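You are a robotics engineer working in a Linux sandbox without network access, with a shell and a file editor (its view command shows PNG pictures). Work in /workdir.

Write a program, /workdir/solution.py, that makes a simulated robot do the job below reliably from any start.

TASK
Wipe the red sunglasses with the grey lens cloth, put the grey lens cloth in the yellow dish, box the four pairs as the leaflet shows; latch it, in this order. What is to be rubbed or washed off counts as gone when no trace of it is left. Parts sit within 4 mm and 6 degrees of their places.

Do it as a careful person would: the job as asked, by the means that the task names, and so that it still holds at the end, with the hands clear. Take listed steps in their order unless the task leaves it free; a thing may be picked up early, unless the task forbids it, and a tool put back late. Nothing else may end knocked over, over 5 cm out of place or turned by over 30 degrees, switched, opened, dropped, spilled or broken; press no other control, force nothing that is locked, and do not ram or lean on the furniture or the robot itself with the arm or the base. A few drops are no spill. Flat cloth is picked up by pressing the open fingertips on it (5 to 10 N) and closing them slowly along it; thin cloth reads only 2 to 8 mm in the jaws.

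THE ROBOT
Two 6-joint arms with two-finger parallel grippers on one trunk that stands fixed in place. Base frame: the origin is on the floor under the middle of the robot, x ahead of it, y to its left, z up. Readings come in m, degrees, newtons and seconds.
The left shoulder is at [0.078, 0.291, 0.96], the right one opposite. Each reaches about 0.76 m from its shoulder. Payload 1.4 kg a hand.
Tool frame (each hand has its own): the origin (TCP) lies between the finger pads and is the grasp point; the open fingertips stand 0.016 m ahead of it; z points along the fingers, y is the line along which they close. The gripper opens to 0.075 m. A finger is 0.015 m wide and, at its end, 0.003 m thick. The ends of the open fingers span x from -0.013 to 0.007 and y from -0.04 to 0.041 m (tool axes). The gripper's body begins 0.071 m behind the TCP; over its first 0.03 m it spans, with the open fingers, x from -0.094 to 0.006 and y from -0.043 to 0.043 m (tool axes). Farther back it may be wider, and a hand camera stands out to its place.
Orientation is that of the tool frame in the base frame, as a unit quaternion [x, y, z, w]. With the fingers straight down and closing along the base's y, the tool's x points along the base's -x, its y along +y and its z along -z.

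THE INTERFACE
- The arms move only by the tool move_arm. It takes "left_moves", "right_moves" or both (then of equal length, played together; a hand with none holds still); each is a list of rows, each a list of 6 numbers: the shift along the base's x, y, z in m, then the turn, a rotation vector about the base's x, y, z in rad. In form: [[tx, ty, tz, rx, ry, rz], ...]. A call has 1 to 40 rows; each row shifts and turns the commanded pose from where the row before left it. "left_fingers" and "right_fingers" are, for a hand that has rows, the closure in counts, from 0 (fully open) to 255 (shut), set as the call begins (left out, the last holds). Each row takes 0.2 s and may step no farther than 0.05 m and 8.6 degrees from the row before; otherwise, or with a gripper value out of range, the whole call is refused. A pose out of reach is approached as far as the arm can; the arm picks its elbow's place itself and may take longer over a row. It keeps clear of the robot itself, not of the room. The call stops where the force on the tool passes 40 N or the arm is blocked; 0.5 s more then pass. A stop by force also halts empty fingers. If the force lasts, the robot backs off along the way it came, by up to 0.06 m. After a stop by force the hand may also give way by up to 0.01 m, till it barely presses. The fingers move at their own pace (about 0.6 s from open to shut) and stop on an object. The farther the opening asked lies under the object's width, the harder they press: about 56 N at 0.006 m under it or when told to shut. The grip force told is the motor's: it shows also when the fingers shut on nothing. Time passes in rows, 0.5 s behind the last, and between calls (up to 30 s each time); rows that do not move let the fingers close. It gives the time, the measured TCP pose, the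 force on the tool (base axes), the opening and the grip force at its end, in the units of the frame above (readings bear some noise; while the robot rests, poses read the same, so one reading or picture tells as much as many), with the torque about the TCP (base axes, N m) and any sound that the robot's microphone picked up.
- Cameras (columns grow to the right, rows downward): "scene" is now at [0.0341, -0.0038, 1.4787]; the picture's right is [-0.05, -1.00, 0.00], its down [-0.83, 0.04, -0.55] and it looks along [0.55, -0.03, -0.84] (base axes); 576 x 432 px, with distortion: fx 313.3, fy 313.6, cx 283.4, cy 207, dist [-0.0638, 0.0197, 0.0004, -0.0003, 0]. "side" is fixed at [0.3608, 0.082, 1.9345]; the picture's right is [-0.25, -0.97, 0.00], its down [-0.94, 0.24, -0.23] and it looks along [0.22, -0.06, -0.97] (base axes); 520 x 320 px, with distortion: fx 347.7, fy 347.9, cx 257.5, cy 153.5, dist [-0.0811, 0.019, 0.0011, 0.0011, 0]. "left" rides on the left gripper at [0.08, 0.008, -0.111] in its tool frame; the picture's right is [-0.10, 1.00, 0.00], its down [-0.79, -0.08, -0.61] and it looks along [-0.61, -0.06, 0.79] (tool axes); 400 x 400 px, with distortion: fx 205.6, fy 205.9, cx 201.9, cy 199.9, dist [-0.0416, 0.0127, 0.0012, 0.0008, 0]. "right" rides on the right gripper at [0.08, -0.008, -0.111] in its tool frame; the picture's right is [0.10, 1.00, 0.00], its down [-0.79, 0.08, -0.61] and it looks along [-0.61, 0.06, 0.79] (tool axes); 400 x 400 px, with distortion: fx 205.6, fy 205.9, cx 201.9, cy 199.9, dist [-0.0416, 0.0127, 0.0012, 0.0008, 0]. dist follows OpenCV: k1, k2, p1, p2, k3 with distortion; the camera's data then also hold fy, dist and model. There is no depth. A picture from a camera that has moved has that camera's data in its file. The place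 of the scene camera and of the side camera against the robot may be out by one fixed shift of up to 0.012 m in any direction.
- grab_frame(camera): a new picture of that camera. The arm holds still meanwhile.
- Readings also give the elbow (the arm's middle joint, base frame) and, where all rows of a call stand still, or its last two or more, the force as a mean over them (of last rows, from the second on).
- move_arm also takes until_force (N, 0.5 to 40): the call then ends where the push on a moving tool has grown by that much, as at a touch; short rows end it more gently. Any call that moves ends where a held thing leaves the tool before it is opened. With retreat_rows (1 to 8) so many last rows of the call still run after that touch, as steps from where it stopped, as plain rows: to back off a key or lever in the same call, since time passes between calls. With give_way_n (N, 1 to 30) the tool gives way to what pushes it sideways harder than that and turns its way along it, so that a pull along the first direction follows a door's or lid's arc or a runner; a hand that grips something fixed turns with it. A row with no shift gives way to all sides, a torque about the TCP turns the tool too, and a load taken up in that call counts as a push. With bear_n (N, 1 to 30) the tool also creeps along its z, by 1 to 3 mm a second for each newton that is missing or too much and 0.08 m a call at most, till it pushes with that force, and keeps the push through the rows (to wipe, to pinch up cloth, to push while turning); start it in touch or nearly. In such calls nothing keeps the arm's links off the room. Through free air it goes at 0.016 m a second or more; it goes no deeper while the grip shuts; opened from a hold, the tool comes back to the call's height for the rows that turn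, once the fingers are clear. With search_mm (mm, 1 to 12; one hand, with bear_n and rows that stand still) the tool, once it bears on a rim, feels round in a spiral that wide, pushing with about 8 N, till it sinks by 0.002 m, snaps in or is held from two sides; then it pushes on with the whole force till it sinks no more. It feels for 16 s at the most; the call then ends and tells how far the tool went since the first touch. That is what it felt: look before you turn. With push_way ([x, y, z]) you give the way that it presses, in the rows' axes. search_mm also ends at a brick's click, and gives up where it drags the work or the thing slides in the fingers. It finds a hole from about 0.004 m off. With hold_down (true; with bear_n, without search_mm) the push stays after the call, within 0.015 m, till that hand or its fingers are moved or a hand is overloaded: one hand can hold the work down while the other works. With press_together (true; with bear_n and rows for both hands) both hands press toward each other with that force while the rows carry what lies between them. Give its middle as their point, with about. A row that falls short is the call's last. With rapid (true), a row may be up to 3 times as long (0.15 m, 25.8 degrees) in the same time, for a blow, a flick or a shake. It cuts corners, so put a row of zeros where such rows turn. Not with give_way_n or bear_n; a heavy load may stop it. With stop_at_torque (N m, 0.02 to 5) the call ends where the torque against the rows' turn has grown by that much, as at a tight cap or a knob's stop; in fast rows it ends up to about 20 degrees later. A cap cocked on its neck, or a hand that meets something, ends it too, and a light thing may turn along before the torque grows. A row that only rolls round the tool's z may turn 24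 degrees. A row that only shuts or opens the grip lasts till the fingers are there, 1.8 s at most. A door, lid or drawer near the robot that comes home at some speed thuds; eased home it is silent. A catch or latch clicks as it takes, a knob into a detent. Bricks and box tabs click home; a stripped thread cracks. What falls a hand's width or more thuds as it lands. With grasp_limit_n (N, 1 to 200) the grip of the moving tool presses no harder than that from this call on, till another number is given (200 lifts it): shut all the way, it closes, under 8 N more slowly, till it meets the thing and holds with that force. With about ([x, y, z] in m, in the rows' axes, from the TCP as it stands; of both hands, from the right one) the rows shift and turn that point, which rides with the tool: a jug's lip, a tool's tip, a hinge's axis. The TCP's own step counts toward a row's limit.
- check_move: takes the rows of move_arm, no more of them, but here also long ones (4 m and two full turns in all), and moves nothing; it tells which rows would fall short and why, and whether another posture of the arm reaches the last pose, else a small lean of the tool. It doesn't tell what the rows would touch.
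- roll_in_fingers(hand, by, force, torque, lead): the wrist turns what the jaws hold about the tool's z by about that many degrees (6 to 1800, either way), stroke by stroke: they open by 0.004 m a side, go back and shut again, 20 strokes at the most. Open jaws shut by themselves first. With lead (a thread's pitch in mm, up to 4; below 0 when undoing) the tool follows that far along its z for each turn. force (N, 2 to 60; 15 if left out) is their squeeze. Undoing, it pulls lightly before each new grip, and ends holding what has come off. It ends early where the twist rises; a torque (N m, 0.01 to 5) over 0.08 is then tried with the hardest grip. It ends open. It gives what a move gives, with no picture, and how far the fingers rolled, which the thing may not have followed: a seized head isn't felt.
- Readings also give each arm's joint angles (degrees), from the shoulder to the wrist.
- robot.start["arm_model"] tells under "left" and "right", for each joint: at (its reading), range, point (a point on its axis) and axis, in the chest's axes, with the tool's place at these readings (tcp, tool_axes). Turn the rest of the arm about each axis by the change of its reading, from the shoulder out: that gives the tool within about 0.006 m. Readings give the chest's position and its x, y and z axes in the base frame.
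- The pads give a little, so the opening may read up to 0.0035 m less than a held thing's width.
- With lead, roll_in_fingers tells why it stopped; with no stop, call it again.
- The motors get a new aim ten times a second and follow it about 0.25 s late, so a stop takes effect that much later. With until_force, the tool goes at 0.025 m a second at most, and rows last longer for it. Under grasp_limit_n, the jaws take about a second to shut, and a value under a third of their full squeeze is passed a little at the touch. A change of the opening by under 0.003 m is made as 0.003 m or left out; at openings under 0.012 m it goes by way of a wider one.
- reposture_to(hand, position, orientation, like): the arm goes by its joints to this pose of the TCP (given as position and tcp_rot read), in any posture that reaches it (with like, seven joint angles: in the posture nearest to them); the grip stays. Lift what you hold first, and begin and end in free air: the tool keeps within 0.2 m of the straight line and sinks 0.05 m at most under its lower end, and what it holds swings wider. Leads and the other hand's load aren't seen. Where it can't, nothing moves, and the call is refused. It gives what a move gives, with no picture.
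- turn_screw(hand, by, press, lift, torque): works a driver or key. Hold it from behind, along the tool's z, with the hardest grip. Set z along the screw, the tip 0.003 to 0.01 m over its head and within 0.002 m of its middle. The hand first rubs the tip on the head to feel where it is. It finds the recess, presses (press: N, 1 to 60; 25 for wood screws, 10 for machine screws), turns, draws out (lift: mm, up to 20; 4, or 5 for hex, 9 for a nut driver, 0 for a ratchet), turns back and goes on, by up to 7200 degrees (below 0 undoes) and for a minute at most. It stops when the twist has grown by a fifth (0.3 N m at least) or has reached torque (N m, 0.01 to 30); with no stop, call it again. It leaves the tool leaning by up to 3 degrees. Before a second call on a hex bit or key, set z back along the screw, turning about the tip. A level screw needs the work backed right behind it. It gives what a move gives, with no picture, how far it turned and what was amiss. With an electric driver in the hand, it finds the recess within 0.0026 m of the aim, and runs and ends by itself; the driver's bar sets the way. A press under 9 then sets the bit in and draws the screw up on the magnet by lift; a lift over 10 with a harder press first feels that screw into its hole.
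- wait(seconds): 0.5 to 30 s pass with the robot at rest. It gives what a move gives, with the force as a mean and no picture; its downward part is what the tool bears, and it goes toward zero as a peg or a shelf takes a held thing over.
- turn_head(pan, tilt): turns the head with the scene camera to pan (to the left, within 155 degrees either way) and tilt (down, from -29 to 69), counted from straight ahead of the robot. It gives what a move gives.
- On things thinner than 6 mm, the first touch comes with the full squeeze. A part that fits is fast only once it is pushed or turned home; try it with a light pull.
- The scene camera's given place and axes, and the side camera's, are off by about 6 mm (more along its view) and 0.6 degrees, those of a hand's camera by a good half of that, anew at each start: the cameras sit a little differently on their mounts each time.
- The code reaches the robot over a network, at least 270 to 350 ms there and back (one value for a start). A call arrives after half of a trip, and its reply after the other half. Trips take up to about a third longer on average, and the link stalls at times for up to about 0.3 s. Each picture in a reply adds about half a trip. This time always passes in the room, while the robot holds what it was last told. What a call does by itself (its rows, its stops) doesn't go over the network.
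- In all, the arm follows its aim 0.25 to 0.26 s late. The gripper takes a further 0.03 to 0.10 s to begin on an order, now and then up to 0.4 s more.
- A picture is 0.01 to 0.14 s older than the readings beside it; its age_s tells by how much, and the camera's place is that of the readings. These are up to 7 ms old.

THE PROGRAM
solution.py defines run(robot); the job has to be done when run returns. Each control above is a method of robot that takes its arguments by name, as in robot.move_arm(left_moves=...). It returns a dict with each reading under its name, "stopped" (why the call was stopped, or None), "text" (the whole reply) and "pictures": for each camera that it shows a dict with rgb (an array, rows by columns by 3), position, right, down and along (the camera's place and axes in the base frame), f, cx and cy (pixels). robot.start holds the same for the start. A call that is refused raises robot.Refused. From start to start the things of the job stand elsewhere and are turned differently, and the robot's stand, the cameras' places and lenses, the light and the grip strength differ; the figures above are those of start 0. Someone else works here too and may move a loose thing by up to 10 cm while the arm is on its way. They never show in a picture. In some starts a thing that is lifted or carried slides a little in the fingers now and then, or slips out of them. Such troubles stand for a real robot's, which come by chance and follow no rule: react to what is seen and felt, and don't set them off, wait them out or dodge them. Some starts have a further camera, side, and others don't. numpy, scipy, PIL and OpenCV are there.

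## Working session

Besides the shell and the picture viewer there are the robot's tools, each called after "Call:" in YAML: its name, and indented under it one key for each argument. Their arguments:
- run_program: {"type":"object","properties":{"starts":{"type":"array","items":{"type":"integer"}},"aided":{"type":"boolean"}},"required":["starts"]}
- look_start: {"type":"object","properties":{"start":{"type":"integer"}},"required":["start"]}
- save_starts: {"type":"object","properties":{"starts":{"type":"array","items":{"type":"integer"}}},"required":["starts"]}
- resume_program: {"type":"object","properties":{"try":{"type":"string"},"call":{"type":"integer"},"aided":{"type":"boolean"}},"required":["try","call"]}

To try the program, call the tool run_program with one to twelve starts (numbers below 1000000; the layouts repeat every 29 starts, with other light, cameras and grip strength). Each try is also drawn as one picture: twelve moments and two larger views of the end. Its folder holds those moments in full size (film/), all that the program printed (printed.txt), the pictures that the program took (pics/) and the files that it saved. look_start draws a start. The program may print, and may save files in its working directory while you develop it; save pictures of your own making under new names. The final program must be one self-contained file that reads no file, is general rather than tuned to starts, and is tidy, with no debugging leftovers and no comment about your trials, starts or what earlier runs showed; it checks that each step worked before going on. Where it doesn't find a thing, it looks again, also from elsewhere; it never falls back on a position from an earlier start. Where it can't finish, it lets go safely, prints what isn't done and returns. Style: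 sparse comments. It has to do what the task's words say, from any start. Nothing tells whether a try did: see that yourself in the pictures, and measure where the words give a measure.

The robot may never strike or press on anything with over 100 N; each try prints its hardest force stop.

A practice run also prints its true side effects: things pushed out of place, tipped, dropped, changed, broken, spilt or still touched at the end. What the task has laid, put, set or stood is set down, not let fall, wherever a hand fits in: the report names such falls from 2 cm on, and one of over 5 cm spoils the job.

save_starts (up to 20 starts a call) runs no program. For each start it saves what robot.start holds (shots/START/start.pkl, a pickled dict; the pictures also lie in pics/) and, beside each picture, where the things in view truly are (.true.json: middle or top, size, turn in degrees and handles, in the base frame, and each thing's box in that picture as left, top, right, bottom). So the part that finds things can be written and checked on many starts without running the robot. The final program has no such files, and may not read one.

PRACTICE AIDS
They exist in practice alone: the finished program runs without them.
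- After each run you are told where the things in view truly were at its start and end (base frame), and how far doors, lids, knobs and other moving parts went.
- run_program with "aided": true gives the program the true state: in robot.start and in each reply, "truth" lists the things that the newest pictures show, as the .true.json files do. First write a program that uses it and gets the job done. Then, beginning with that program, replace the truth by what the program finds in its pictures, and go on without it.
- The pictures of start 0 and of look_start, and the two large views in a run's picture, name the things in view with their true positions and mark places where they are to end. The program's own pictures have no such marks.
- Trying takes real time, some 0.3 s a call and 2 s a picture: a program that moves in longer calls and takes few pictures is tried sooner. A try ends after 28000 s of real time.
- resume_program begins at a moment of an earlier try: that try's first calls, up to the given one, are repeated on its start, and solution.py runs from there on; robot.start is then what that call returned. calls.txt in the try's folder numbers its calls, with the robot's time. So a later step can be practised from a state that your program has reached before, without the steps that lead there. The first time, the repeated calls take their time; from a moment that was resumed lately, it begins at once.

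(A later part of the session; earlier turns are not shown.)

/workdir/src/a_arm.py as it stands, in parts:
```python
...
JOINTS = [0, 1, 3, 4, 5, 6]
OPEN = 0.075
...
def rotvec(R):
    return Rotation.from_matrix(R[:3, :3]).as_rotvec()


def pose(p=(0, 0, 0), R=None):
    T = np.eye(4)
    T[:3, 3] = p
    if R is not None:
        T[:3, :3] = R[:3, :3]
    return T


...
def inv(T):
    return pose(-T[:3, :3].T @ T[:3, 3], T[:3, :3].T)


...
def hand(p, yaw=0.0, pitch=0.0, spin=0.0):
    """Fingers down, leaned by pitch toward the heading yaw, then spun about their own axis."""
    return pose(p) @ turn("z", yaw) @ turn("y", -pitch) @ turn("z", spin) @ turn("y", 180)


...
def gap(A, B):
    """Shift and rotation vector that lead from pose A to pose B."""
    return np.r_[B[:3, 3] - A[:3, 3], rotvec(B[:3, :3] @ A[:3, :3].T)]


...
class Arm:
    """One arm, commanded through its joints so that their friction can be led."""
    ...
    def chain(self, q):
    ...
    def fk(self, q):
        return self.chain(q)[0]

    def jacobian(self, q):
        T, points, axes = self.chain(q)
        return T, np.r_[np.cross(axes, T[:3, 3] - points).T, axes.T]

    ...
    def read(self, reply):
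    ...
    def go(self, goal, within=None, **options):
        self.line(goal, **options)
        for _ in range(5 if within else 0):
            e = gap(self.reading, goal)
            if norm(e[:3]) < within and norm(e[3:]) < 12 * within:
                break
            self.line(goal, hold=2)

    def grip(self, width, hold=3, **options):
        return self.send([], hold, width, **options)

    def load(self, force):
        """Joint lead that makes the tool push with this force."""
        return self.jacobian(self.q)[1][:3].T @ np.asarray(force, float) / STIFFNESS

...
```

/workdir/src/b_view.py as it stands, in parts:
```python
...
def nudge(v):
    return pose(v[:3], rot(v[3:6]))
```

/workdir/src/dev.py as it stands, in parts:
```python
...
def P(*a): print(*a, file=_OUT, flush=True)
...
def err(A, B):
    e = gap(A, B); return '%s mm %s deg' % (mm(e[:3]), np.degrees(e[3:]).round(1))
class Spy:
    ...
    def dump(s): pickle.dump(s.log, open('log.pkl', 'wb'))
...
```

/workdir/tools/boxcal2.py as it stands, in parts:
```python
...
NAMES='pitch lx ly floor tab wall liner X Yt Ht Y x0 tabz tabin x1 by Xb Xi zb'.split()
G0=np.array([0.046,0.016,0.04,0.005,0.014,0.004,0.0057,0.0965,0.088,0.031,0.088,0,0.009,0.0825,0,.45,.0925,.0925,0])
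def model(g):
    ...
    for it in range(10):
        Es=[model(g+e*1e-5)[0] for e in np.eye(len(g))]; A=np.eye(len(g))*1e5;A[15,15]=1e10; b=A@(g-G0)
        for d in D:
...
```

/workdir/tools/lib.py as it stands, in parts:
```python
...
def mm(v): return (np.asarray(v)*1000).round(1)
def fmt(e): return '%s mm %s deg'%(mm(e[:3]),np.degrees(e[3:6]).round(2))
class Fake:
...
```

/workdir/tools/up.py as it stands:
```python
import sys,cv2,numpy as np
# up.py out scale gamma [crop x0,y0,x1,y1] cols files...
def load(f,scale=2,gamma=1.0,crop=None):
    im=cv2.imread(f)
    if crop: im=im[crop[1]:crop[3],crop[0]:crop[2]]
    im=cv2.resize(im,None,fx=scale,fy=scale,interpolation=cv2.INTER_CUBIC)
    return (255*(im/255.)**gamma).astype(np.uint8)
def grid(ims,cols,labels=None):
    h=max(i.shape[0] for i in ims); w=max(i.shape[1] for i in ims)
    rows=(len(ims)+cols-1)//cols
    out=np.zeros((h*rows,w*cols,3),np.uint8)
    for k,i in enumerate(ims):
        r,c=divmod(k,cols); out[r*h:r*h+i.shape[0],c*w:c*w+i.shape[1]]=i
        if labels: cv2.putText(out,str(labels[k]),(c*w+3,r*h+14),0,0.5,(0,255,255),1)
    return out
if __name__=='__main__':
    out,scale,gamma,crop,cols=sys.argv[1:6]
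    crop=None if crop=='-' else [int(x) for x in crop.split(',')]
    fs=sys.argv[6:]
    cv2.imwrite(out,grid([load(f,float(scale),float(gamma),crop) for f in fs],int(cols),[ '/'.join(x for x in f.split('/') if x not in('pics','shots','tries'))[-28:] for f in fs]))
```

View /workdir/v/a.png

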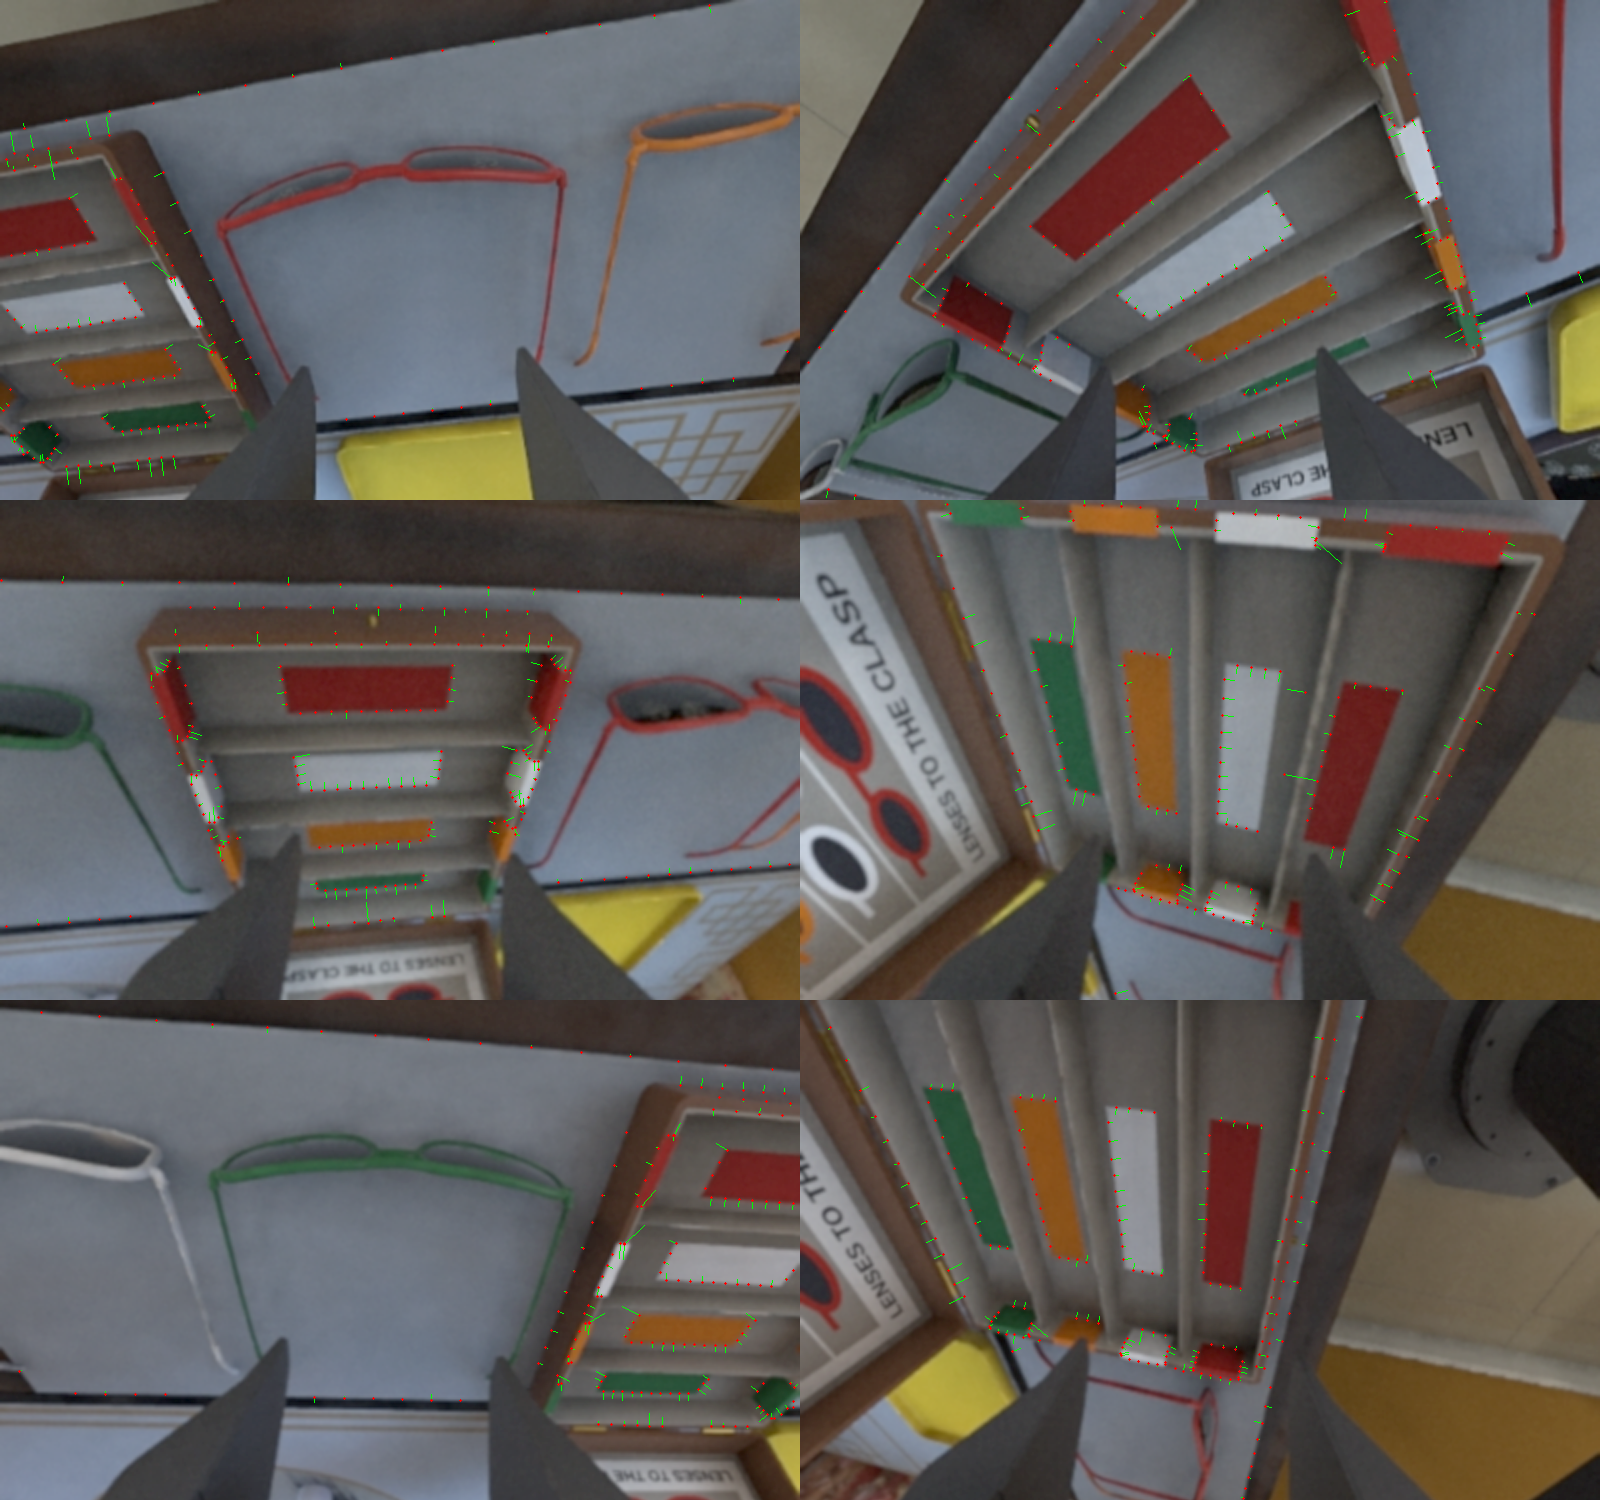

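```bash
cd /workdir && python3 - <<'E'
s=open('tools/boxcal2.py').read()
s=s.replace("A[15,15]=1e10;","A[15,15]=A[9,9]=A[0,0]=1e10;").replace("0.088,0.031,0.088","0.088,0.0308,0.088")
open('tools/boxcal2.py','w').write(s)
E
python3 tools/boxcal2.py | head -1
cat > tools/kincal.py <<'E'
from lib import *
O=pickle.load(open('/tmp/boxcal2.pkl','rb'))
def nud(T): return np.r_[T[:3,3],rotvec(T)]
for run in ('012_start13','012_start11'):
  st=pickle.load(open(f'runs/{run}/log.pkl','rb'))[0]
  for side in('left','right'):
    A=Arm(Fake(st),side); D=[o for o in O if o['run']==run and o['cam']==side and o['cnt']>100]
    for o in D:
        A.read(o['read']); o['q']=A.q.copy(); o['R']=A.reading; o['M']=inv(A.reading)@o['C0']
        o['L']=np.linalg.cholesky(o['H']).T/np.sqrt(o['cnt'])
    def cam(o,x,mode):
        q=o['q']+x[:6]*.02
        T,pts,ax=A.chain(o['q'])
        if 'g' in mode:
            tq=np.cross(ax,(pts[5]+T[:3,3])/2-pts)[:,2]
            q=q-tq*x[12:18]*[.1,.1,.1,.3,.3,.3]
        if 's' in mode: q=q+(o['q']-D[3]['q'])*x[24:30]*.02
        T=A.fk(q)@inv(T)@o['R']
        if 'b' in mode: T=pose(A.points[0])@nudge(x[18:24]*[.003,.003,.003,.01,.01,.01])@pose(-A.points[0])@T
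        return T@nudge(x[6:12]*([.003,.003,.003]+[.03 if 'm' in mode else .005]*3))@o['M']
    for mode in('','m','g','b','s','gm','gbsm'):
        f=lambda x:np.concatenate([o['L']@nud(inv(o['T'])@inv(cam(o,x,mode))@o['W']) for o in D]+[x*.1])
        r=least_squares(f,np.zeros(30))
        e=np.array([gap(cam(o,r.x,mode)@inv(o['M']),o['C']@inv(o['M'])) for o in D])
        print(run[-2:],side,'%-4s'%mode,'px %.2f'%np.sqrt((r.fun[:-30]**2).sum()/len(D)),'tcp rms',fmt(np.sqrt((e[1:]**2).mean(0))),np.degrees(r.x[:6]*.02).round(1),(r.x[6:12]).round(1),r.x[12:18].round(2) if 'g' in mode else '')
E
python3 tools/kincal.py
```

```text
pitch=46.00 lx=16.10 ly=40.05 floor=5.68 tab=14.05 wall=4.00 liner=5.70 X=96.53 Yt=87.99 Ht=30.80 Y=88.38 x0=-0.41 tabz=9.57 tabin=82.12 x1=0.79 by=450.00 Xb=93.40 Xi=92.65 zb=0.70
13 left      px 0.83 tcp rms [1.8 1.3 1.8] mm [0.5  0.86 0.14] deg [-0.4  1.3 -1.   0.5  0.4 -2.1] [ 1.2 -1.5 -0.9 -2.1 -0.6  0.6] 
13 left m    px 0.83 tcp rms [1.8 1.3 1.9] mm [0.51 0.87 0.14] deg [-0.4  1.3 -1.1  0.5  0.4 -0.5] [ 1.2 -1.  -0.9 -0.4 -0.1  1. ] 
13 left g    px 0.73 tcp rms [1.3 1.6 1.2] mm [0.49 0.56 0.16] deg [-0.2  0.8 -4.1  0.4  0.8 -2.1] [ 0.9 -1.4 -0.2 -1.2 -0.7  0.5] [ 0.   -0.06  2.49 -0.71 -0.53  1.52]
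13 left b    px 0.54 tcp rms [0.6 1.1 0.7] mm [0.19 0.15 0.18] deg [-0.1  0.2  2.  -1.6  0.4 -1.7] [ 1.  -1.  -0.7 -0.6 -0.5  0.4] 
13 left s    px 0.71 tcp rms [1.9 0.9 1.2] mm [0.44 0.78 0.08] deg [-0.2  1.3 -2.1  1.7  0.6 -2. ] [ 1.4 -1.1  0.6 -1.6 -1.5  0.5] 
13 left gm   px 0.73 tcp rms [1.3 1.6 1.2] mm [0.5  0.57 0.15] deg [-0.2  0.8 -4.   0.4  0.8 -0.5] [ 1.  -1.  -0.2 -0.2 -0.1  1. ] [-0.   -0.06  2.44 -0.69 -0.52  1.51]
13 left gbsm px 0.49 tcp rms [0.7 1.  0.8] mm [0.21 0.21 0.13] deg [-0.  -0.7  1.  -0.3  0.2 -0.4] [ 1.3 -0.7  0.8 -0.3  0.1  0.8] [-0.    0.5  -0.39 -0.23  0.57 -0.98]
13 right      px 0.67 tcp rms [2.2 0.8 0.8] mm [0.27 0.73 0.12] deg [ 0.1  0.2  2.3 -3.6  0.2  3. ] [ 0.1  0.5 -4.6  2.1 -1.2  0.6] 
13 right m    px 0.67 tcp rms [2.2 0.8 0.8] mm [0.28 0.72 0.12] deg [ 0.   0.2  2.3 -3.6  0.2  1.1] [ 0.1  1.  -4.6  0.4 -0.2  1.2] 
13 right g    px 0.61 tcp rms [1.7 1.1 0.7] mm [0.34 0.51 0.16] deg [ 0.  -1.4  0.2 -3.9  0.2  2.9] [ 0.   0.7 -3.6  2.5 -0.3  0.6] [-0.    0.26  1.99 -0.66  0.19  1.12]
13 right b    px 0.56 tcp rms [1.  0.6 0.5] mm [0.14 0.26 0.12] deg [-0.1  1.4  0.8 -2.8  0.1  2.9] [-0.1  0.6 -4.3  1.8 -0.6  0.6] 
13 right s    px 0.64 tcp rms [2.  0.8 1.4] mm [0.24 0.79 0.13] deg [ 0.1  0.5  1.9 -3.6  0.3  2.9] [ 0.3  0.4 -5.1  1.6 -0.9  0.7] 
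13 right gm   px 0.61 tcp rms [1.7 1.1 0.6] mm [0.35 0.52 0.15] deg [ 0.  -1.5  0.3 -3.9  0.2  1.2] [ 0.   1.2 -3.5  0.5 -0.   1.1] [-0.    0.29  1.9  -0.61  0.27  1.08]
13 right gbsm px 0.49 tcp rms [0.7 0.9 1. ] mm [0.17 0.29 0.16] deg [-0.1  0.9 -0.1 -3.6  0.3  1. ] [ 0.1  0.9 -4.2  0.3  0.1  1.1] [ 0.    0.12  0.96  0.15  0.39 -0.25]
11 left      px 1.89 tcp rms [3.3 3.4 5.1] mm [0.79 1.7  0.73] deg [-3.2  4.4 -4.6  5.2 -3.6  0.2] [ 1.1 -0.5 -2.2 -6.  -2.3 -0. ] 
11 left m    px 1.88 tcp rms [3.3 3.5 5.2] mm [0.87 1.72 0.74] deg [-3.2  4.4 -4.6  5.2 -3.7  0.2] [ 1.1 -0.5 -2.2 -1.1 -0.4  0. ] 
11 left g    px 1.15 tcp rms [1.3 2.3 2. ] mm [0.53 0.53 0.26] deg [ -2.6   4.9 -11.2   5.1  -2.3   0.1] [ 0.4 -0.3  0.  -2.1 -5.   0. ] [ 0.   -0.9   5.38 -0.64 -2.09 -0.31]
11 left b    px 0.82 tcp rms [1.1 1.4 0.7] mm [0.53 0.4  0.18] deg [-0.7  1.2 -0.1  3.4 -3.5  1.8] [ 0.8  0.1 -1.1 -3.7 -1.4 -0.4] 
11 left s    px 1.46 tcp rms [3.7 4.3 1.9] mm [1.12 1.3  0.53] deg [-3.   4.8 -6.4  7.4 -3.4  0. ] [ 1.6 -0.3 -0.6 -4.  -7.6  0.1] 
11 left gm   px 1.14 tcp rms [1.4 2.3 2. ] mm [0.58 0.54 0.27] deg [ -2.6   5.2 -11.3   5.3  -2.3   0.1] [ 0.4 -0.3 -0.1 -0.4 -0.9  0. ] [-0.   -0.98  5.34 -0.64 -2.23 -0.29]
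11 left gbsm px 0.78 tcp rms [1.1 1.5 1. ] mm [0.5  0.41 0.16] deg [-0.8 -0.1 -0.7  2.1 -2.9  0.6] [ 0.7 -0.2 -0.8 -0.5 -0.3 -0.6] [ 0.    0.89  0.85 -0.05 -0.77 -0.7 ]
11 right      px 0.85 tcp rms [2.5 1.9 2. ] mm [0.55 0.52 0.33] deg [ 0.3 -1.5  4.7 -6.3 -0.9  1.8] [ 0.2  1.9 -3.5  1.8 -0.3  0.3] 
11 right m    px 0.85 tcp rms [2.5 1.9 2. ] mm [0.56 0.52 0.33] deg [ 0.3 -1.5  4.7 -6.3 -0.9  1. ] [ 0.2  2.2 -3.5  0.3 -0.1  0.5] 
11 right g    px 0.72 tcp rms [2.2 2.  1.3] mm [0.53 0.63 0.31] deg [ 0.2 -4.6  7.  -5.7 -1.1  1.8] [ 0.1  2.  -1.6  2.9  0.7  0.3] [ 0.    0.95 -1.55  0.52  0.23  1.87]
11 right b    px 0.53 tcp rms [1.1 1.  0.7] mm [0.12 0.25 0.19] deg [-0.5  1.   1.5 -4.8 -1.2  1.3] [ 0.1  2.  -2.1  1.6 -0.2  0.2] 
11 right s    px 0.62 tcp rms [1.6 2.2 0.9] mm [0.54 0.6  0.38] deg [ 0.2 -2.6  4.3 -4.8 -0.9  1.5] [ 0.4  2.  -0.6  2.5  0.7  0.2] 
11 right gm   px 0.72 tcp rms [2.1 2.  1.3] mm [0.53 0.63 0.29] deg [ 0.1 -4.8  7.2 -5.8 -1.2  1. ] [ 0.1  2.3 -1.4  0.5  0.2  0.5] [ 0.    1.01 -1.6   0.57  0.35  1.79]
11 right gbsm px 0.41 tcp rms [0.6 0.8 0.5] mm [0.14 0.2  0.18] deg [-0.4  0.4  1.8 -3.5 -1.3  0.8] [ 0.1  2.  -1.3  0.3  0.   0.3] [ 0.   -0.11 -0.84  0.3  -0.19 -1.86]
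```

```bash
cd /workdir && cat > /tmp/t.py <<'E'
import sys; sys.path.insert(0,'tools')
from lib import *
O=pickle.load(open('/tmp/boxcal2.pkl','rb'))
for run in ('012_start13','012_start11'):
  st=pickle.load(open(f'runs/{run}/log.pkl','rb'))[0]
  for side in('left','right'):
    A=Arm(Fake(st),side); D=[o for o in O if o['run']==run and o['cam']==side and o['cnt']>100]
    print(run,side)
    for o in D:
        A.read(o['read']); M=inv(A.reading)@o['C0']; e=gap(A.reading,o['C']@inv(M)); J=A.jacobian(A.q)[1]
        print('%3d'%o['n'],np.degrees(A.q).round().astype(int),fmt(e),np.degrees(np.linalg.solve(J,e)).round(1),mm(gap(A.fk(np.radians(o['read'][side+'_joint angles'])[JOINTS]),A.reading)[:3]))
E
python3 /tmp/t.py
```

```text
012_start13 left
  0 [16 13 93 74 90 15] [-2.7 -0.2 -2. ] mm [ 1.46 -0.73 -1.77] deg [ 1.2 -0.7  1.2 -0.8  1.6 -0.6] [-0.1  0.  -0.1]
 11 [12 41 73 61 90 12] [-3.  -2.2 -2.1] mm [ 1.42 -0.61 -1.93] deg [ 1.1 -0.8  1.7 -1.2  1.4 -1. ] [0.3 0.1 0.2]
 19 [33 36 75 54 90 13] [-2.2  1.1 -4.8] mm [ 1.84 -0.95 -1.44] deg [ 0.8 -0.2  1.3 -0.9  1.8 -1.1] [ 0.1  0.3 -0.1]
 23 [35 44 68 53 89 35] [-1.3  0.3 -5. ] mm [ 1.91 -1.22 -1.5 ] deg [ 0.9  0.1  0.6 -0.7  2.  -1.2] [0.2 0.1 0.5]
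 27 [36 49 69 42 90  6] [-1.9  3.1 -5.6] mm [ 2.25 -1.16 -1.31] deg [ 0.7 -0.1  1.4 -0.9  2.1 -1.5] [ 0.3 -0.6  0.5]
 31 [ 41  45  75  40  91 -50] [ 0.1  6.  -4.6] mm [ 2.22 -1.12 -1.32] deg [ 0.2 -0.2  1.6 -0.9  1.9 -1.9] [-0.2  0.1  0.1]
 35 [ 44  40  79  47  91 -46] [-0.6  5.4 -4.6] mm [ 1.89 -0.98 -1.52] deg [ 0.3 -0.3  1.7 -0.9  1.6 -1.7] [ 0.3 -0.   0.3]
 39 [35 36 76 56 89 65] [-2.1 -3.  -5. ] mm [ 1.98 -1.21 -1.78] deg [ 1.3  0.6 -0.3 -0.2  2.2 -1. ] [ 0.2  0.3 -0.6]
 43 [39 30 72 62 90  9] [-1.8  1.5 -4.7] mm [ 1.8  -1.12 -1.4 ] deg [ 0.9 -0.3  1.5 -0.9  1.9 -1.1] [0.5 0.1 0.3]
 47 [32 19 84 72 90 32] [-2.6 -1.1 -3.5] mm [ 1.71 -0.92 -1.99] deg [ 1.4 -0.1  0.7 -0.5  1.9 -0.8] [ 0.1 -0.1  0. ]
012_start13 right
  0 [44 17 80 82 91 43] [-1.8  7.5  0.9] mm [ 0.28 -2.24 -3.01] deg [ 1.5 -1.1  0.9 -1.5  1.4  4.5] [-0.2 -0.2 -0.1]
 56 [13 41 74 61 90 12] [-0.2  3.   2. ] mm [ 0.08 -2.39 -3.26] deg [ 0.3 -2.6  3.7 -3.5  0.7  3.5] [ 0.2 -0.  -0.3]
 64 [33 36 75 54 89 13] [-2.6  3.3  2.7] mm [ 0.6  -1.72 -3.27] deg [ 0.7 -2.2  3.  -2.7  1.4  3.7] [ 0.  -0.7  0.1]
 68 [35 44 68 53 89 35] [-1.   2.5  2.9] mm [ 0.44 -1.62 -3.34] deg [ 0.6 -2.1  3.2 -2.7  1.6  3.6] [0.2 0.  0.2]
 72 [36 49 69 42 90  6] [-4.4  2.3  1.4] mm [ 0.93 -1.27 -3.22] deg [ 0.6 -2.4  4.2 -3.5  1.3  3.6] [0.1 0.2 0. ]
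 76 [ 41  45  75  40  92 -50] [-7.2 -0.5  0.4] mm [ 1.39 -1.35 -2.86] deg [ 0.6 -2.7  5.1 -4.2  1.   3.3] [ 0.  -0.3  0.1]
 80 [ 44  40  79  47  91 -46] [-5.5 -0.4  1.6] mm [ 1.23 -1.74 -3.2 ] deg [ 0.7 -2.6  4.3 -3.7  1.3  3.7] [ 0.1  0.1 -0.1]
 84 [35 36 76 56 89 65] [-0.6  4.5  3. ] mm [ 0.28 -1.65 -3.  ] deg [ 0.9 -1.7  2.1 -2.   1.5  3.7] [-0.   0.   0.1]
 88 [39 30 73 62 90  8] [-3.4  4.8  2.1] mm [ 1.01 -1.62 -3.31] deg [ 0.9 -2.1  2.8 -2.7  1.3  4. ] [0.1 0.  0.2]
 92 [32 19 84 72 90 32] [-1.2  6.6  1.5] mm [-0.11 -2.03 -3.02] deg [ 1.3 -1.4  1.3 -1.6  1.6  4.2] [ 0.1 -0.1 -0.1]
012_start11 left
  0 [ 9  4 94 81 90  9] [-3.7  3.4 -1.1] mm [-1.28  2.93  2.92] deg [-1.9  1.4 -0.8  2.1 -1.7  1. ] [0.2 0.3 0. ]
 11 [14 30 92 54 90 14] [-2.2  4.7 -1.2] mm [-1.19  2.93  2.54] deg [-1.6  1.7 -2.   2.8 -1.8  1.1] [ 0.   0.2 -0.2]
 19 [36 26 90 49 89 16] [-0.9 14.3 -6.5] mm [0.71 3.73 2.39] deg [-2.3  1.3 -0.6  2.7 -1.5  0.6] [ 0.5  0.  -0.3]
 23 [38 35 85 45 89 39] [-2.  13.3 -7.1] mm [0.96 3.76 2.06] deg [-1.8  1.3 -0.6  2.9 -1.5  0.7] [ 0.5 -0.2  0.2]
 27 [39 40 85 35 90  9] [ 0.1 16.3 -8.6] mm [1.11 3.67 2.05] deg [-2.1  1.5 -1.   3.1 -1.4  0.4] [-0.1  0.3 -0.1]
 31 [ 45  37  89  34  91 -46] [  2.8  19.2 -12.9] mm [1.66 3.72 1.99] deg [-2.5  1.8 -1.   3.  -1.5  0.1] [ 0.1  0.6 -0.6]
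 35 [ 49  32  91  42  91 -41] [  1.8  17.3 -10.1] mm [1.78 3.5  2.02] deg [-2.3  1.5 -0.6  2.8 -1.5  0.1] [ 0.  -0.2  0. ]
 39 [39 27 90 51 89 69] [-1.6 12.  -6.9] mm [1.34 3.57 2.23] deg [-1.6  1.2 -0.5  2.9 -1.   0.9] [0.2 0.3 0.1]
 43 [43 21 86 58 90 13] [-0.6 15.2 -6.8] mm [1.42 3.61 2.29] deg [-2.2  1.  -0.1  2.7 -1.3  0.4] [ 0.1  0.3 -0.3]
 47 [36 10 96 69 90 36] [-3.9 10.4 -3.9] mm [1.17 3.63 2.32] deg [-1.9  1.1 -0.1  2.6 -1.1  0.6] [ 0.3  0.3 -0. ]
012_start11 right
  0 [46 19 83 76 91 45] [-6.9 16.4  0.7] mm [ 2.11 -2.2  -1.69] deg [ 2.5 -1.5  1.5 -3.   0.2  4.2] [ 0.  -0.2 -0.3]
 56 [14 30 91 54 90 14] [-2.3 10.   1.3] mm [ 1.16 -3.31 -1.59] deg [ 1.2 -3.4  4.6 -4.7 -0.1  2.8] [0.2 0.6 0.1]
 64 [36 26 90 49 89 16] [-6.4 11.   3.6] mm [ 2.1  -2.34 -1.93] deg [ 1.7 -2.8  3.6 -3.9  0.6  3.6] [ 0.5 -0.  -0.3]
 68 [39 35 84 46 89 39] [-4.6 10.6  4.6] mm [ 1.95 -2.21 -1.85] deg [ 1.5 -2.5  3.3 -3.9  0.7  3.2] [0.1 0.1 0.1]
 72 [39 40 85 35 90  9] [-8.2  8.9  3.1] mm [ 2.03 -2.05 -1.63] deg [ 1.5 -2.9  4.7 -4.7  0.8  3. ] [0.3 0.5 0.2]
 76 [ 44  37  89  34  92 -46] [-12.1   4.1   0.5] mm [ 2.64 -1.79 -1.54] deg [ 1.3 -3.5  6.3 -5.9  0.4  2.9] [0.2 0.3 0.1]
 80 [ 49  32  90  42  91 -42] [-12.4   4.4   0.4] mm [ 2.45 -1.9  -1.83] deg [ 1.6 -3.5  5.8 -5.4  0.7  3.4] [ 0.2  0.5 -0.1]
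 84 [39 27 90 51 89 69] [-3.  12.9  4.7] mm [ 1.86 -2.18 -1.5 ] deg [ 1.7 -1.7  1.9 -3.1  0.6  3.2] [ 0.1  0.7 -0.1]
 88 [43 21 86 58 89 13] [-8.7 12.   3.4] mm [ 2.34 -2.09 -1.77] deg [ 2.1 -2.7  3.3 -3.7  0.7  3.8] [-0.1  0.1 -0.2]
 92 [36 10 96 69 89 36] [-5.2 14.3  2.7] mm [ 1.81 -2.61 -1.57] deg [ 2.5 -2.2  1.8 -2.8  0.4  4.1] [-0.   0.1 -0.3]
```

```bash
cd /workdir
cat > exp/data2.py <<'E'
def run(robot):
    r=Spy(robot)
    try:
        L,R=Arm(r,'left'),Arm(r,'right')
        for A,s in((L,1),(R,-1)): A.go(hand([0.28,s*0.40,0.97]),speed=0.2)
        r.grab_frame(camera='scene')
        def shot(A,T,**k):
            try: A.go(T,speed=0.2,hold=6,**k)
            except Failed as e: P('skip',e); return
            r.grab_frame(camera=A.side); P(r.n,A.side,np.degrees(A.q).round(),err(T,A.reading))
        for A,s in((L,1),(R,-1)):
            H=lambda x,y,z,yaw=0,pitch=0,spin=0:hand([x,s*y,z],s*yaw,pitch,s*spin)
            shot(A,H(.48,.05,.90,-20,25))
            shot(A,H(.48,.0,.86,-90,20))
            for y in(.195,.365):
                shot(A,H(.49,y,.87,0,5))
                shot(A,H(.46,y,.84,0,30))
                shot(A,H(.44,y,.86,0,60))
                shot(A,H(.45,y-.03,.85,-35,45))
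                shot(A,H(.44,y-.05,.85,-90,5))
                shot(A,H(.50,y-.05,.85,-95,10))
                shot(A,H(.45,y+.02,.85,40,20))
                shot(A,H(.43,y,.83,-90,10),width=0.02 if y<.3 else 0)
                A.grip(OPEN)
            A.go(hand([0.28,s*0.40,0.97]),speed=0.2)
        shot(L,hand([.38,.08,1.0],-90,60))
        for sp,w in((0,OPEN),(90,OPEN),(90,0),(45,0)):
            R.go(hand([.38,-.04,.88],0,0,sp),speed=0.15,hold=5,width=w); r.grab_frame(camera='left'); r.grab_frame(camera='right'); P(r.n,'gripper',sp,w)
    finally: r.dump()
E
cat src/a_arm.py src/dev.py exp/data2.py > solution.py
```

```text
(no output)
```

Call:
run_program:
  starts: [13]
  aided: true

```text
start 13: the program ran to its end; ended at 230 s after 95 calls; force stops 0; side effects: none; picture: runs/017_start13/film.png
truly, at the start (base frame, m): red sunglasses middle [0.426, 0.195, 0.776], turned -90.0 degrees; dish top [0.686, 0.219, 0.754], turned -90.0 degrees; green sunglasses middle [0.426, -0.195, 0.776], turned -90.0 degrees; orange sunglasses middle [0.423, 0.365, 0.775], turned -90.0 degrees; white sunglasses middle [0.426, -0.37, 0.776], turned -90.0 degrees; red sunglasses right temple middle [0.515, 0.27, 0.775], turned to 0.0 degrees (shut 88.0, open 0.0); orange sunglasses left temple middle [0.51, 0.301, 0.776], turned to 0.0 degrees (shut 84.0, open 0.0); red sunglasses left temple middle [0.515, 0.12, 0.775], turned to 0.0 degrees (shut 84.0, open 0.0); sunglasses box middle [0.487, 0.0, 0.769], turned -90.0 degrees; padded display board middle [0.487, 0.0, 0.751], turned -90.0 degrees; green sunglasses right temple middle [0.515, -0.12, 0.776], turned to 0.0 degrees (shut 88.0, open 0.0); orange sunglasses right temple middle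 [0.51, 0.429, 0.776], turned to 0.0 degrees (shut 88.0, open 0.0); brass clasp middle [0.63, 0.0, 0.991], turned to 90.0 degrees (shut 0.0, open 90.0); sunglasses box lid middle [0.623, 0.0, 0.877], turned to 100.0 degrees (shut 0.0, open 100.0); green sunglasses left temple middle [0.515, -0.27, 0.776], turned to 0.0 degrees (shut 84.0, open 0.0); white sunglasses right temple middle [0.515, -0.295, 0.775], turned to 0.0 degrees (shut 88.0, open 0.0)
truly, at the end (base frame, m): red sunglasses middle [0.426, 0.195, 0.776], turned -90.0 degrees; dish top [0.686, 0.219, 0.754], turned -90.0 degrees; green sunglasses middle [0.426, -0.195, 0.776], turned -90.0 degrees; orange sunglasses middle [0.423, 0.365, 0.775], turned -90.0 degrees; white sunglasses middle [0.426, -0.37, 0.776], turned -90.0 degrees; sunglasses box middle [0.487, 0.0, 0.769], turned -90.0 degrees; padded display board middle [0.487, 0.0, 0.751], turned -90.0 degrees; green sunglasses right temple middle [0.515, -0.12, 0.776], turned to 0.0 degrees (shut 88.0, open 0.0); red sunglasses left temple middle [0.515, 0.12, 0.775], turned to 0.0 degrees (shut 84.0, open 0.0); sunglasses box lid middle [0.623, 0.0, 0.877], turned to 100.0 degrees (shut 0.0, open 100.0); brass clasp middle [0.63, 0.0, 0.991], turned to 90.0 degrees (shut 0.0, open 90.0); green sunglasses left temple middle [0.515, -0.27, 0.776], turned to 0.0 degrees (shut 84.0, open 0.0); white sunglasses right temple middle [0.515, -0.295, 0.775], turned to 0.0 degrees (shut 88.0, open 0.0); red sunglasses right temple middle [0.515, 0.27, 0.775], turned to 0.0 degrees (shut 88.0, open 0.0); orange sunglasses left temple middle [0.51, 0.301, 0.776], turned to 0.0 degrees (shut 84.0, open 0.0); spray cap middle [0.725, -0.259, 0.848],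 turned -110.0 degrees
truly, parts that move: red sunglasses right temple turns from 88 (shut) to 0 (open) degrees: 0 at the start, 0 to 0 on the way, 0 at the end; orange sunglasses left temple turns from 84 (shut) to 0 (open) degrees: 0 at the start, 0 to 0 on the way, 0 at the end; red sunglasses left temple turns from 84 (shut) to 0 (open) degrees: 0 at the start, 0 to 0 on the way, 0 at the end; green sunglasses right temple turns from 88 (shut) to 0 (open) degrees: 0 at the start, 0 to 0 on the way, 0 at the end; orange sunglasses right temple turns from 88 (shut) to 0 (open) degrees: 0 at the start, 0 to 0 on the way, 0 at the end; brass clasp turns from 0 (shut) to 90 (open) degrees: 90 at the start, 90 to 90 on the way, 90 at the end; sunglasses box lid turns from 0 (shut) to 100 (open) degrees: 100 at the start, 100 to 100 on the way, 100 at the end; green sunglasses left temple turns from 84 (shut) to 0 (open) degrees: 0 at the start, 0 to 0 on the way, 0 at the end
```

```bash
cd /workdir && cut -c1-110 runs/017_start13/out.txt | tail -25; python3 tools/up.py v/a.png 2.6 0.55 50,0,350,250 2 $(ls runs/017_start13/p*_left.png | tail -4)
```

```text
44 right [32. 36. 76. 44. 95. 11.] [-3.6  0.8  1.4] mm [0.1 0.  0.2] deg
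46 right [ 34.  57.  47.  65.  74. -54.] [2.4 0.2 4.3] mm [ 0.3 -0.4 -0.2] deg
48 right [13. 48. 62. 65. 91. 12.] [ 0.7  1.1 -2.8] mm [0.2 0.2 0.5] deg
50 right [ 16.  23. 114.  16.  98.  14.] [-4.1 -1.4 -3.6] mm [-0.1  1.  -0.1] deg
52 right [ 22.   9. 147. -34. 109.  12.] [-1.4 -0.2 -0.2] mm [ 0.1  0.4 -0.1] deg
54 right [ 15.  15. 129.  -8.  76. -14.] [-0.6  2.1 -0.6] mm [ 0.2 -0.1 -0.1] deg
56 right [ 26.  37.  84.  57.  85. -64.] [-1.2  0.5  1.3] mm [ 0.2  0.3 -0.1] deg
58 right [ 21.  48.  65.  64.  81. -73.] [-0.6 -3.   0.6] mm [-0.2 -0.2 -0.5] deg
60 right [ 14.  28. 100.  40. 106.  52.] [-0.7  1.  -4.9] mm [0.2 0.1 0.2] deg
62 right [ 18.  32.  98.  47.  81. -72.] [-0.4 -0.4 -1. ] mm [-0.2  0.2  0. ] deg
65 right [-8. 45. 66. 64. 89. -8.] [-0.2  0.3  1.6] mm [ 0.2 -0.   0. ] deg
67 right [-10.  21. 116.  14.  85.  -9.] [-0.4  0.4 -1.7] mm [-0.2  0.6  0.2] deg
69 right [-14.   7. 150. -37.  78.  -7.] [0.4 0.3 0.1] mm [-0.2 -0.2  0.1] deg
71 right [-15.  16. 126.   5.  58. -40.] [-0.7 -1.3 -2.8] mm [-0.3  0.1 -0.3] deg
73 right [  2.  29.  98.  53.  85. -88.] [-0.6 -0.4 -0.2] mm [-0.2  0.1 -0.2] deg
75 right [  0.  41.  76.  63.  80. -95.] [-0.2  0.1  2.4] mm [-0.2 -0.   0.1] deg
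77 right [-11.  26. 103.  34.  99.  27.] [ 0.7  0.  -2.2] mm [0.2 0.2 0. ] deg
79 right [ -8.  30. 101.  50.  80. -98.] [ 0.  -1.4 -0.5] mm [-0.2 -0.1 -0.2] deg
83 left [ 17.   7. 105.  41.  34. -58.] [-1.1  0.1 -1.9] mm [0.3 0.2 0.1] deg
86 gripper 0 0.075
   ! 87 move_arm None right hand out of reach, approached as far as the arm can: row 11 (row 11: the arm would
89 gripper 90 0.075
   ! 90 move_arm None right hand out of reach, approached as far as the arm can: row 1 (row 1: the arm would m
92 gripper 90 0
95 gripper 45 0
```

View /workdir/v/a.png

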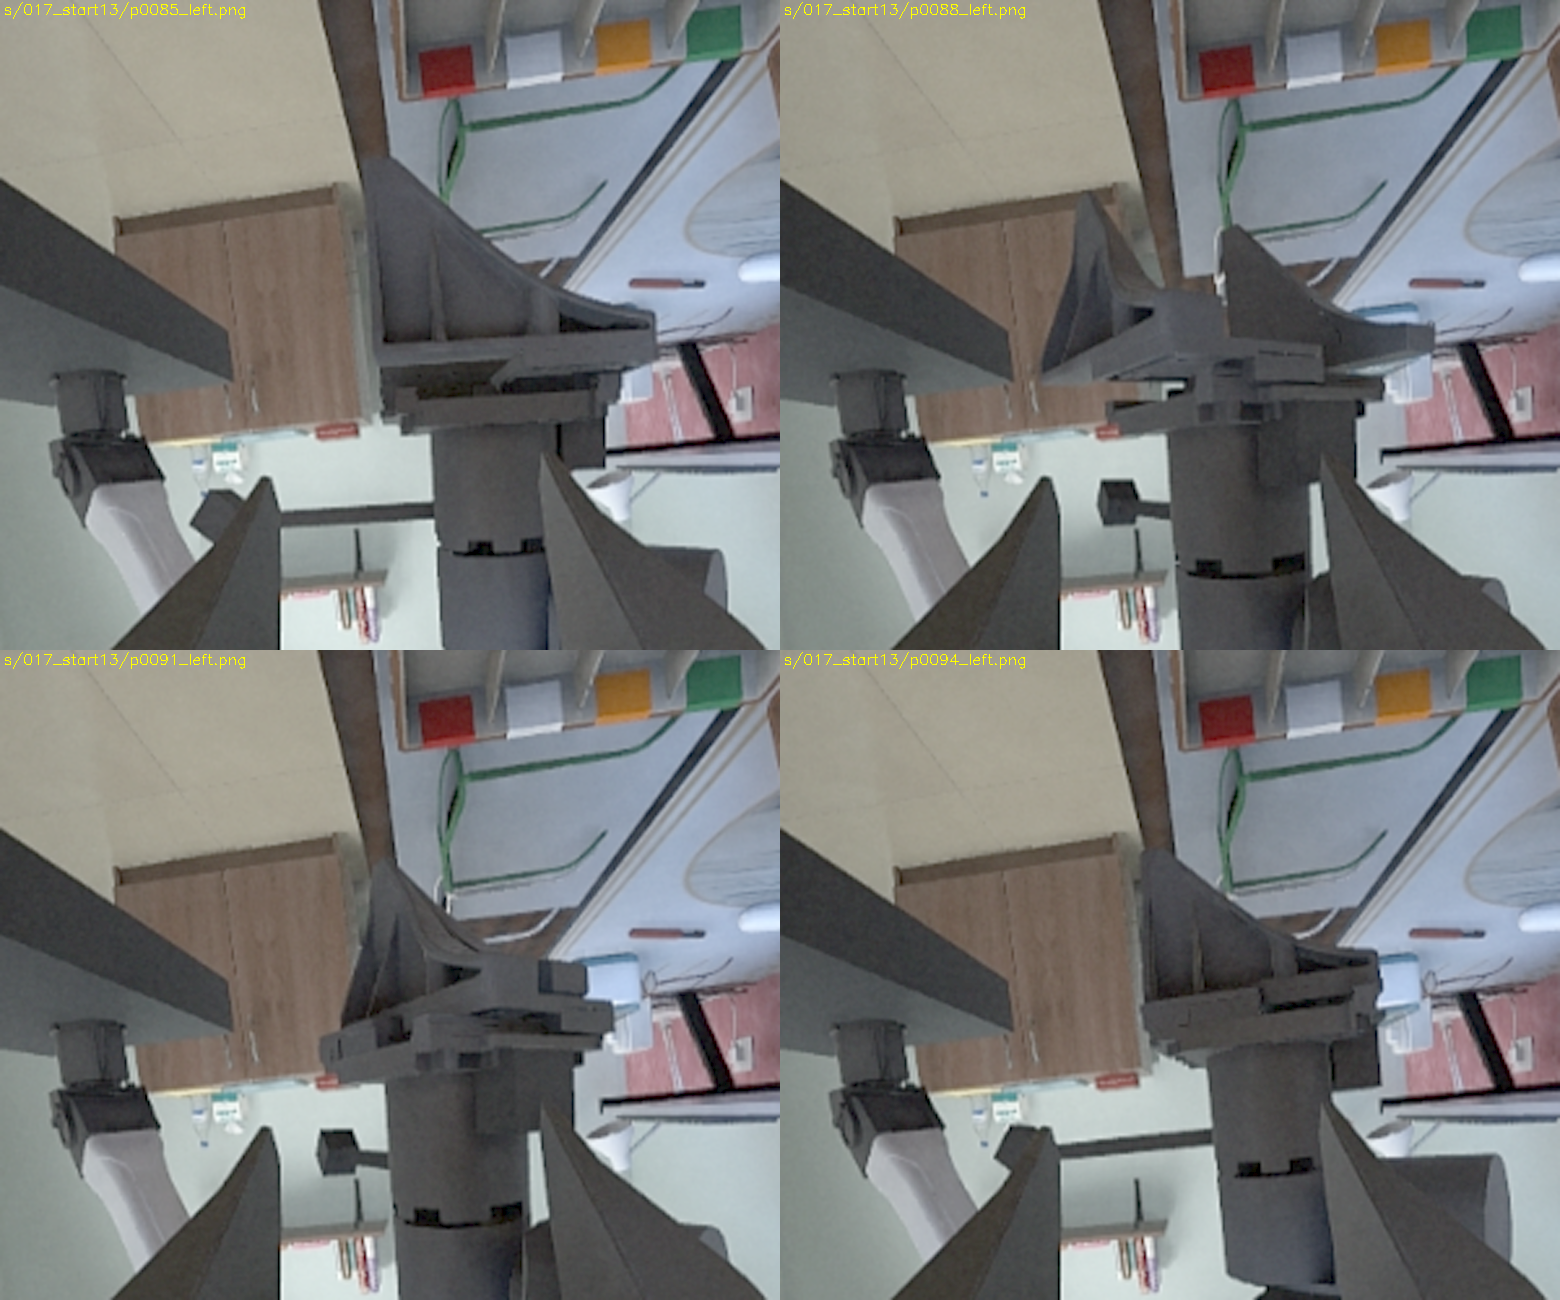

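```bash
cd /workdir && grep '!' runs/017_start13/out.txt; ls runs/017_start13/p*_left.png | tr '\n' ' ' | sed 's#runs/017_start13/##g'; python3 tools/up.py v/a.png 2 0.65 0,0,400,240 2 runs/017_start13/p00{11,13,15,17,19,23}_left.png
```

```text
   ! 87 move_arm None right hand out of reach, approached as far as the arm can: row 11 (row 11: the arm would meet the other arm; short by 0.001 m and 7.0 degrees)
   ! 90 move_arm None right hand out of reach, approached as far as the arm can: row 1 (row 1: the arm would meet the other arm; short by 0.006 m and 6.0 degrees)
p0005_left.png p0007_left.png p0009_left.png p0011_left.png p0013_left.png p0015_left.png p0017_left.png p0019_left.png p0021_left.png p0023_left.png p0026_left.png p0028_left.png p0030_left.png p0032_left.png p0034_left.png p0036_left.png p0038_left.png p0040_left.png p0083_left.png p0085_left.png p0088_left.png p0091_left.png p0094_left.png 
```

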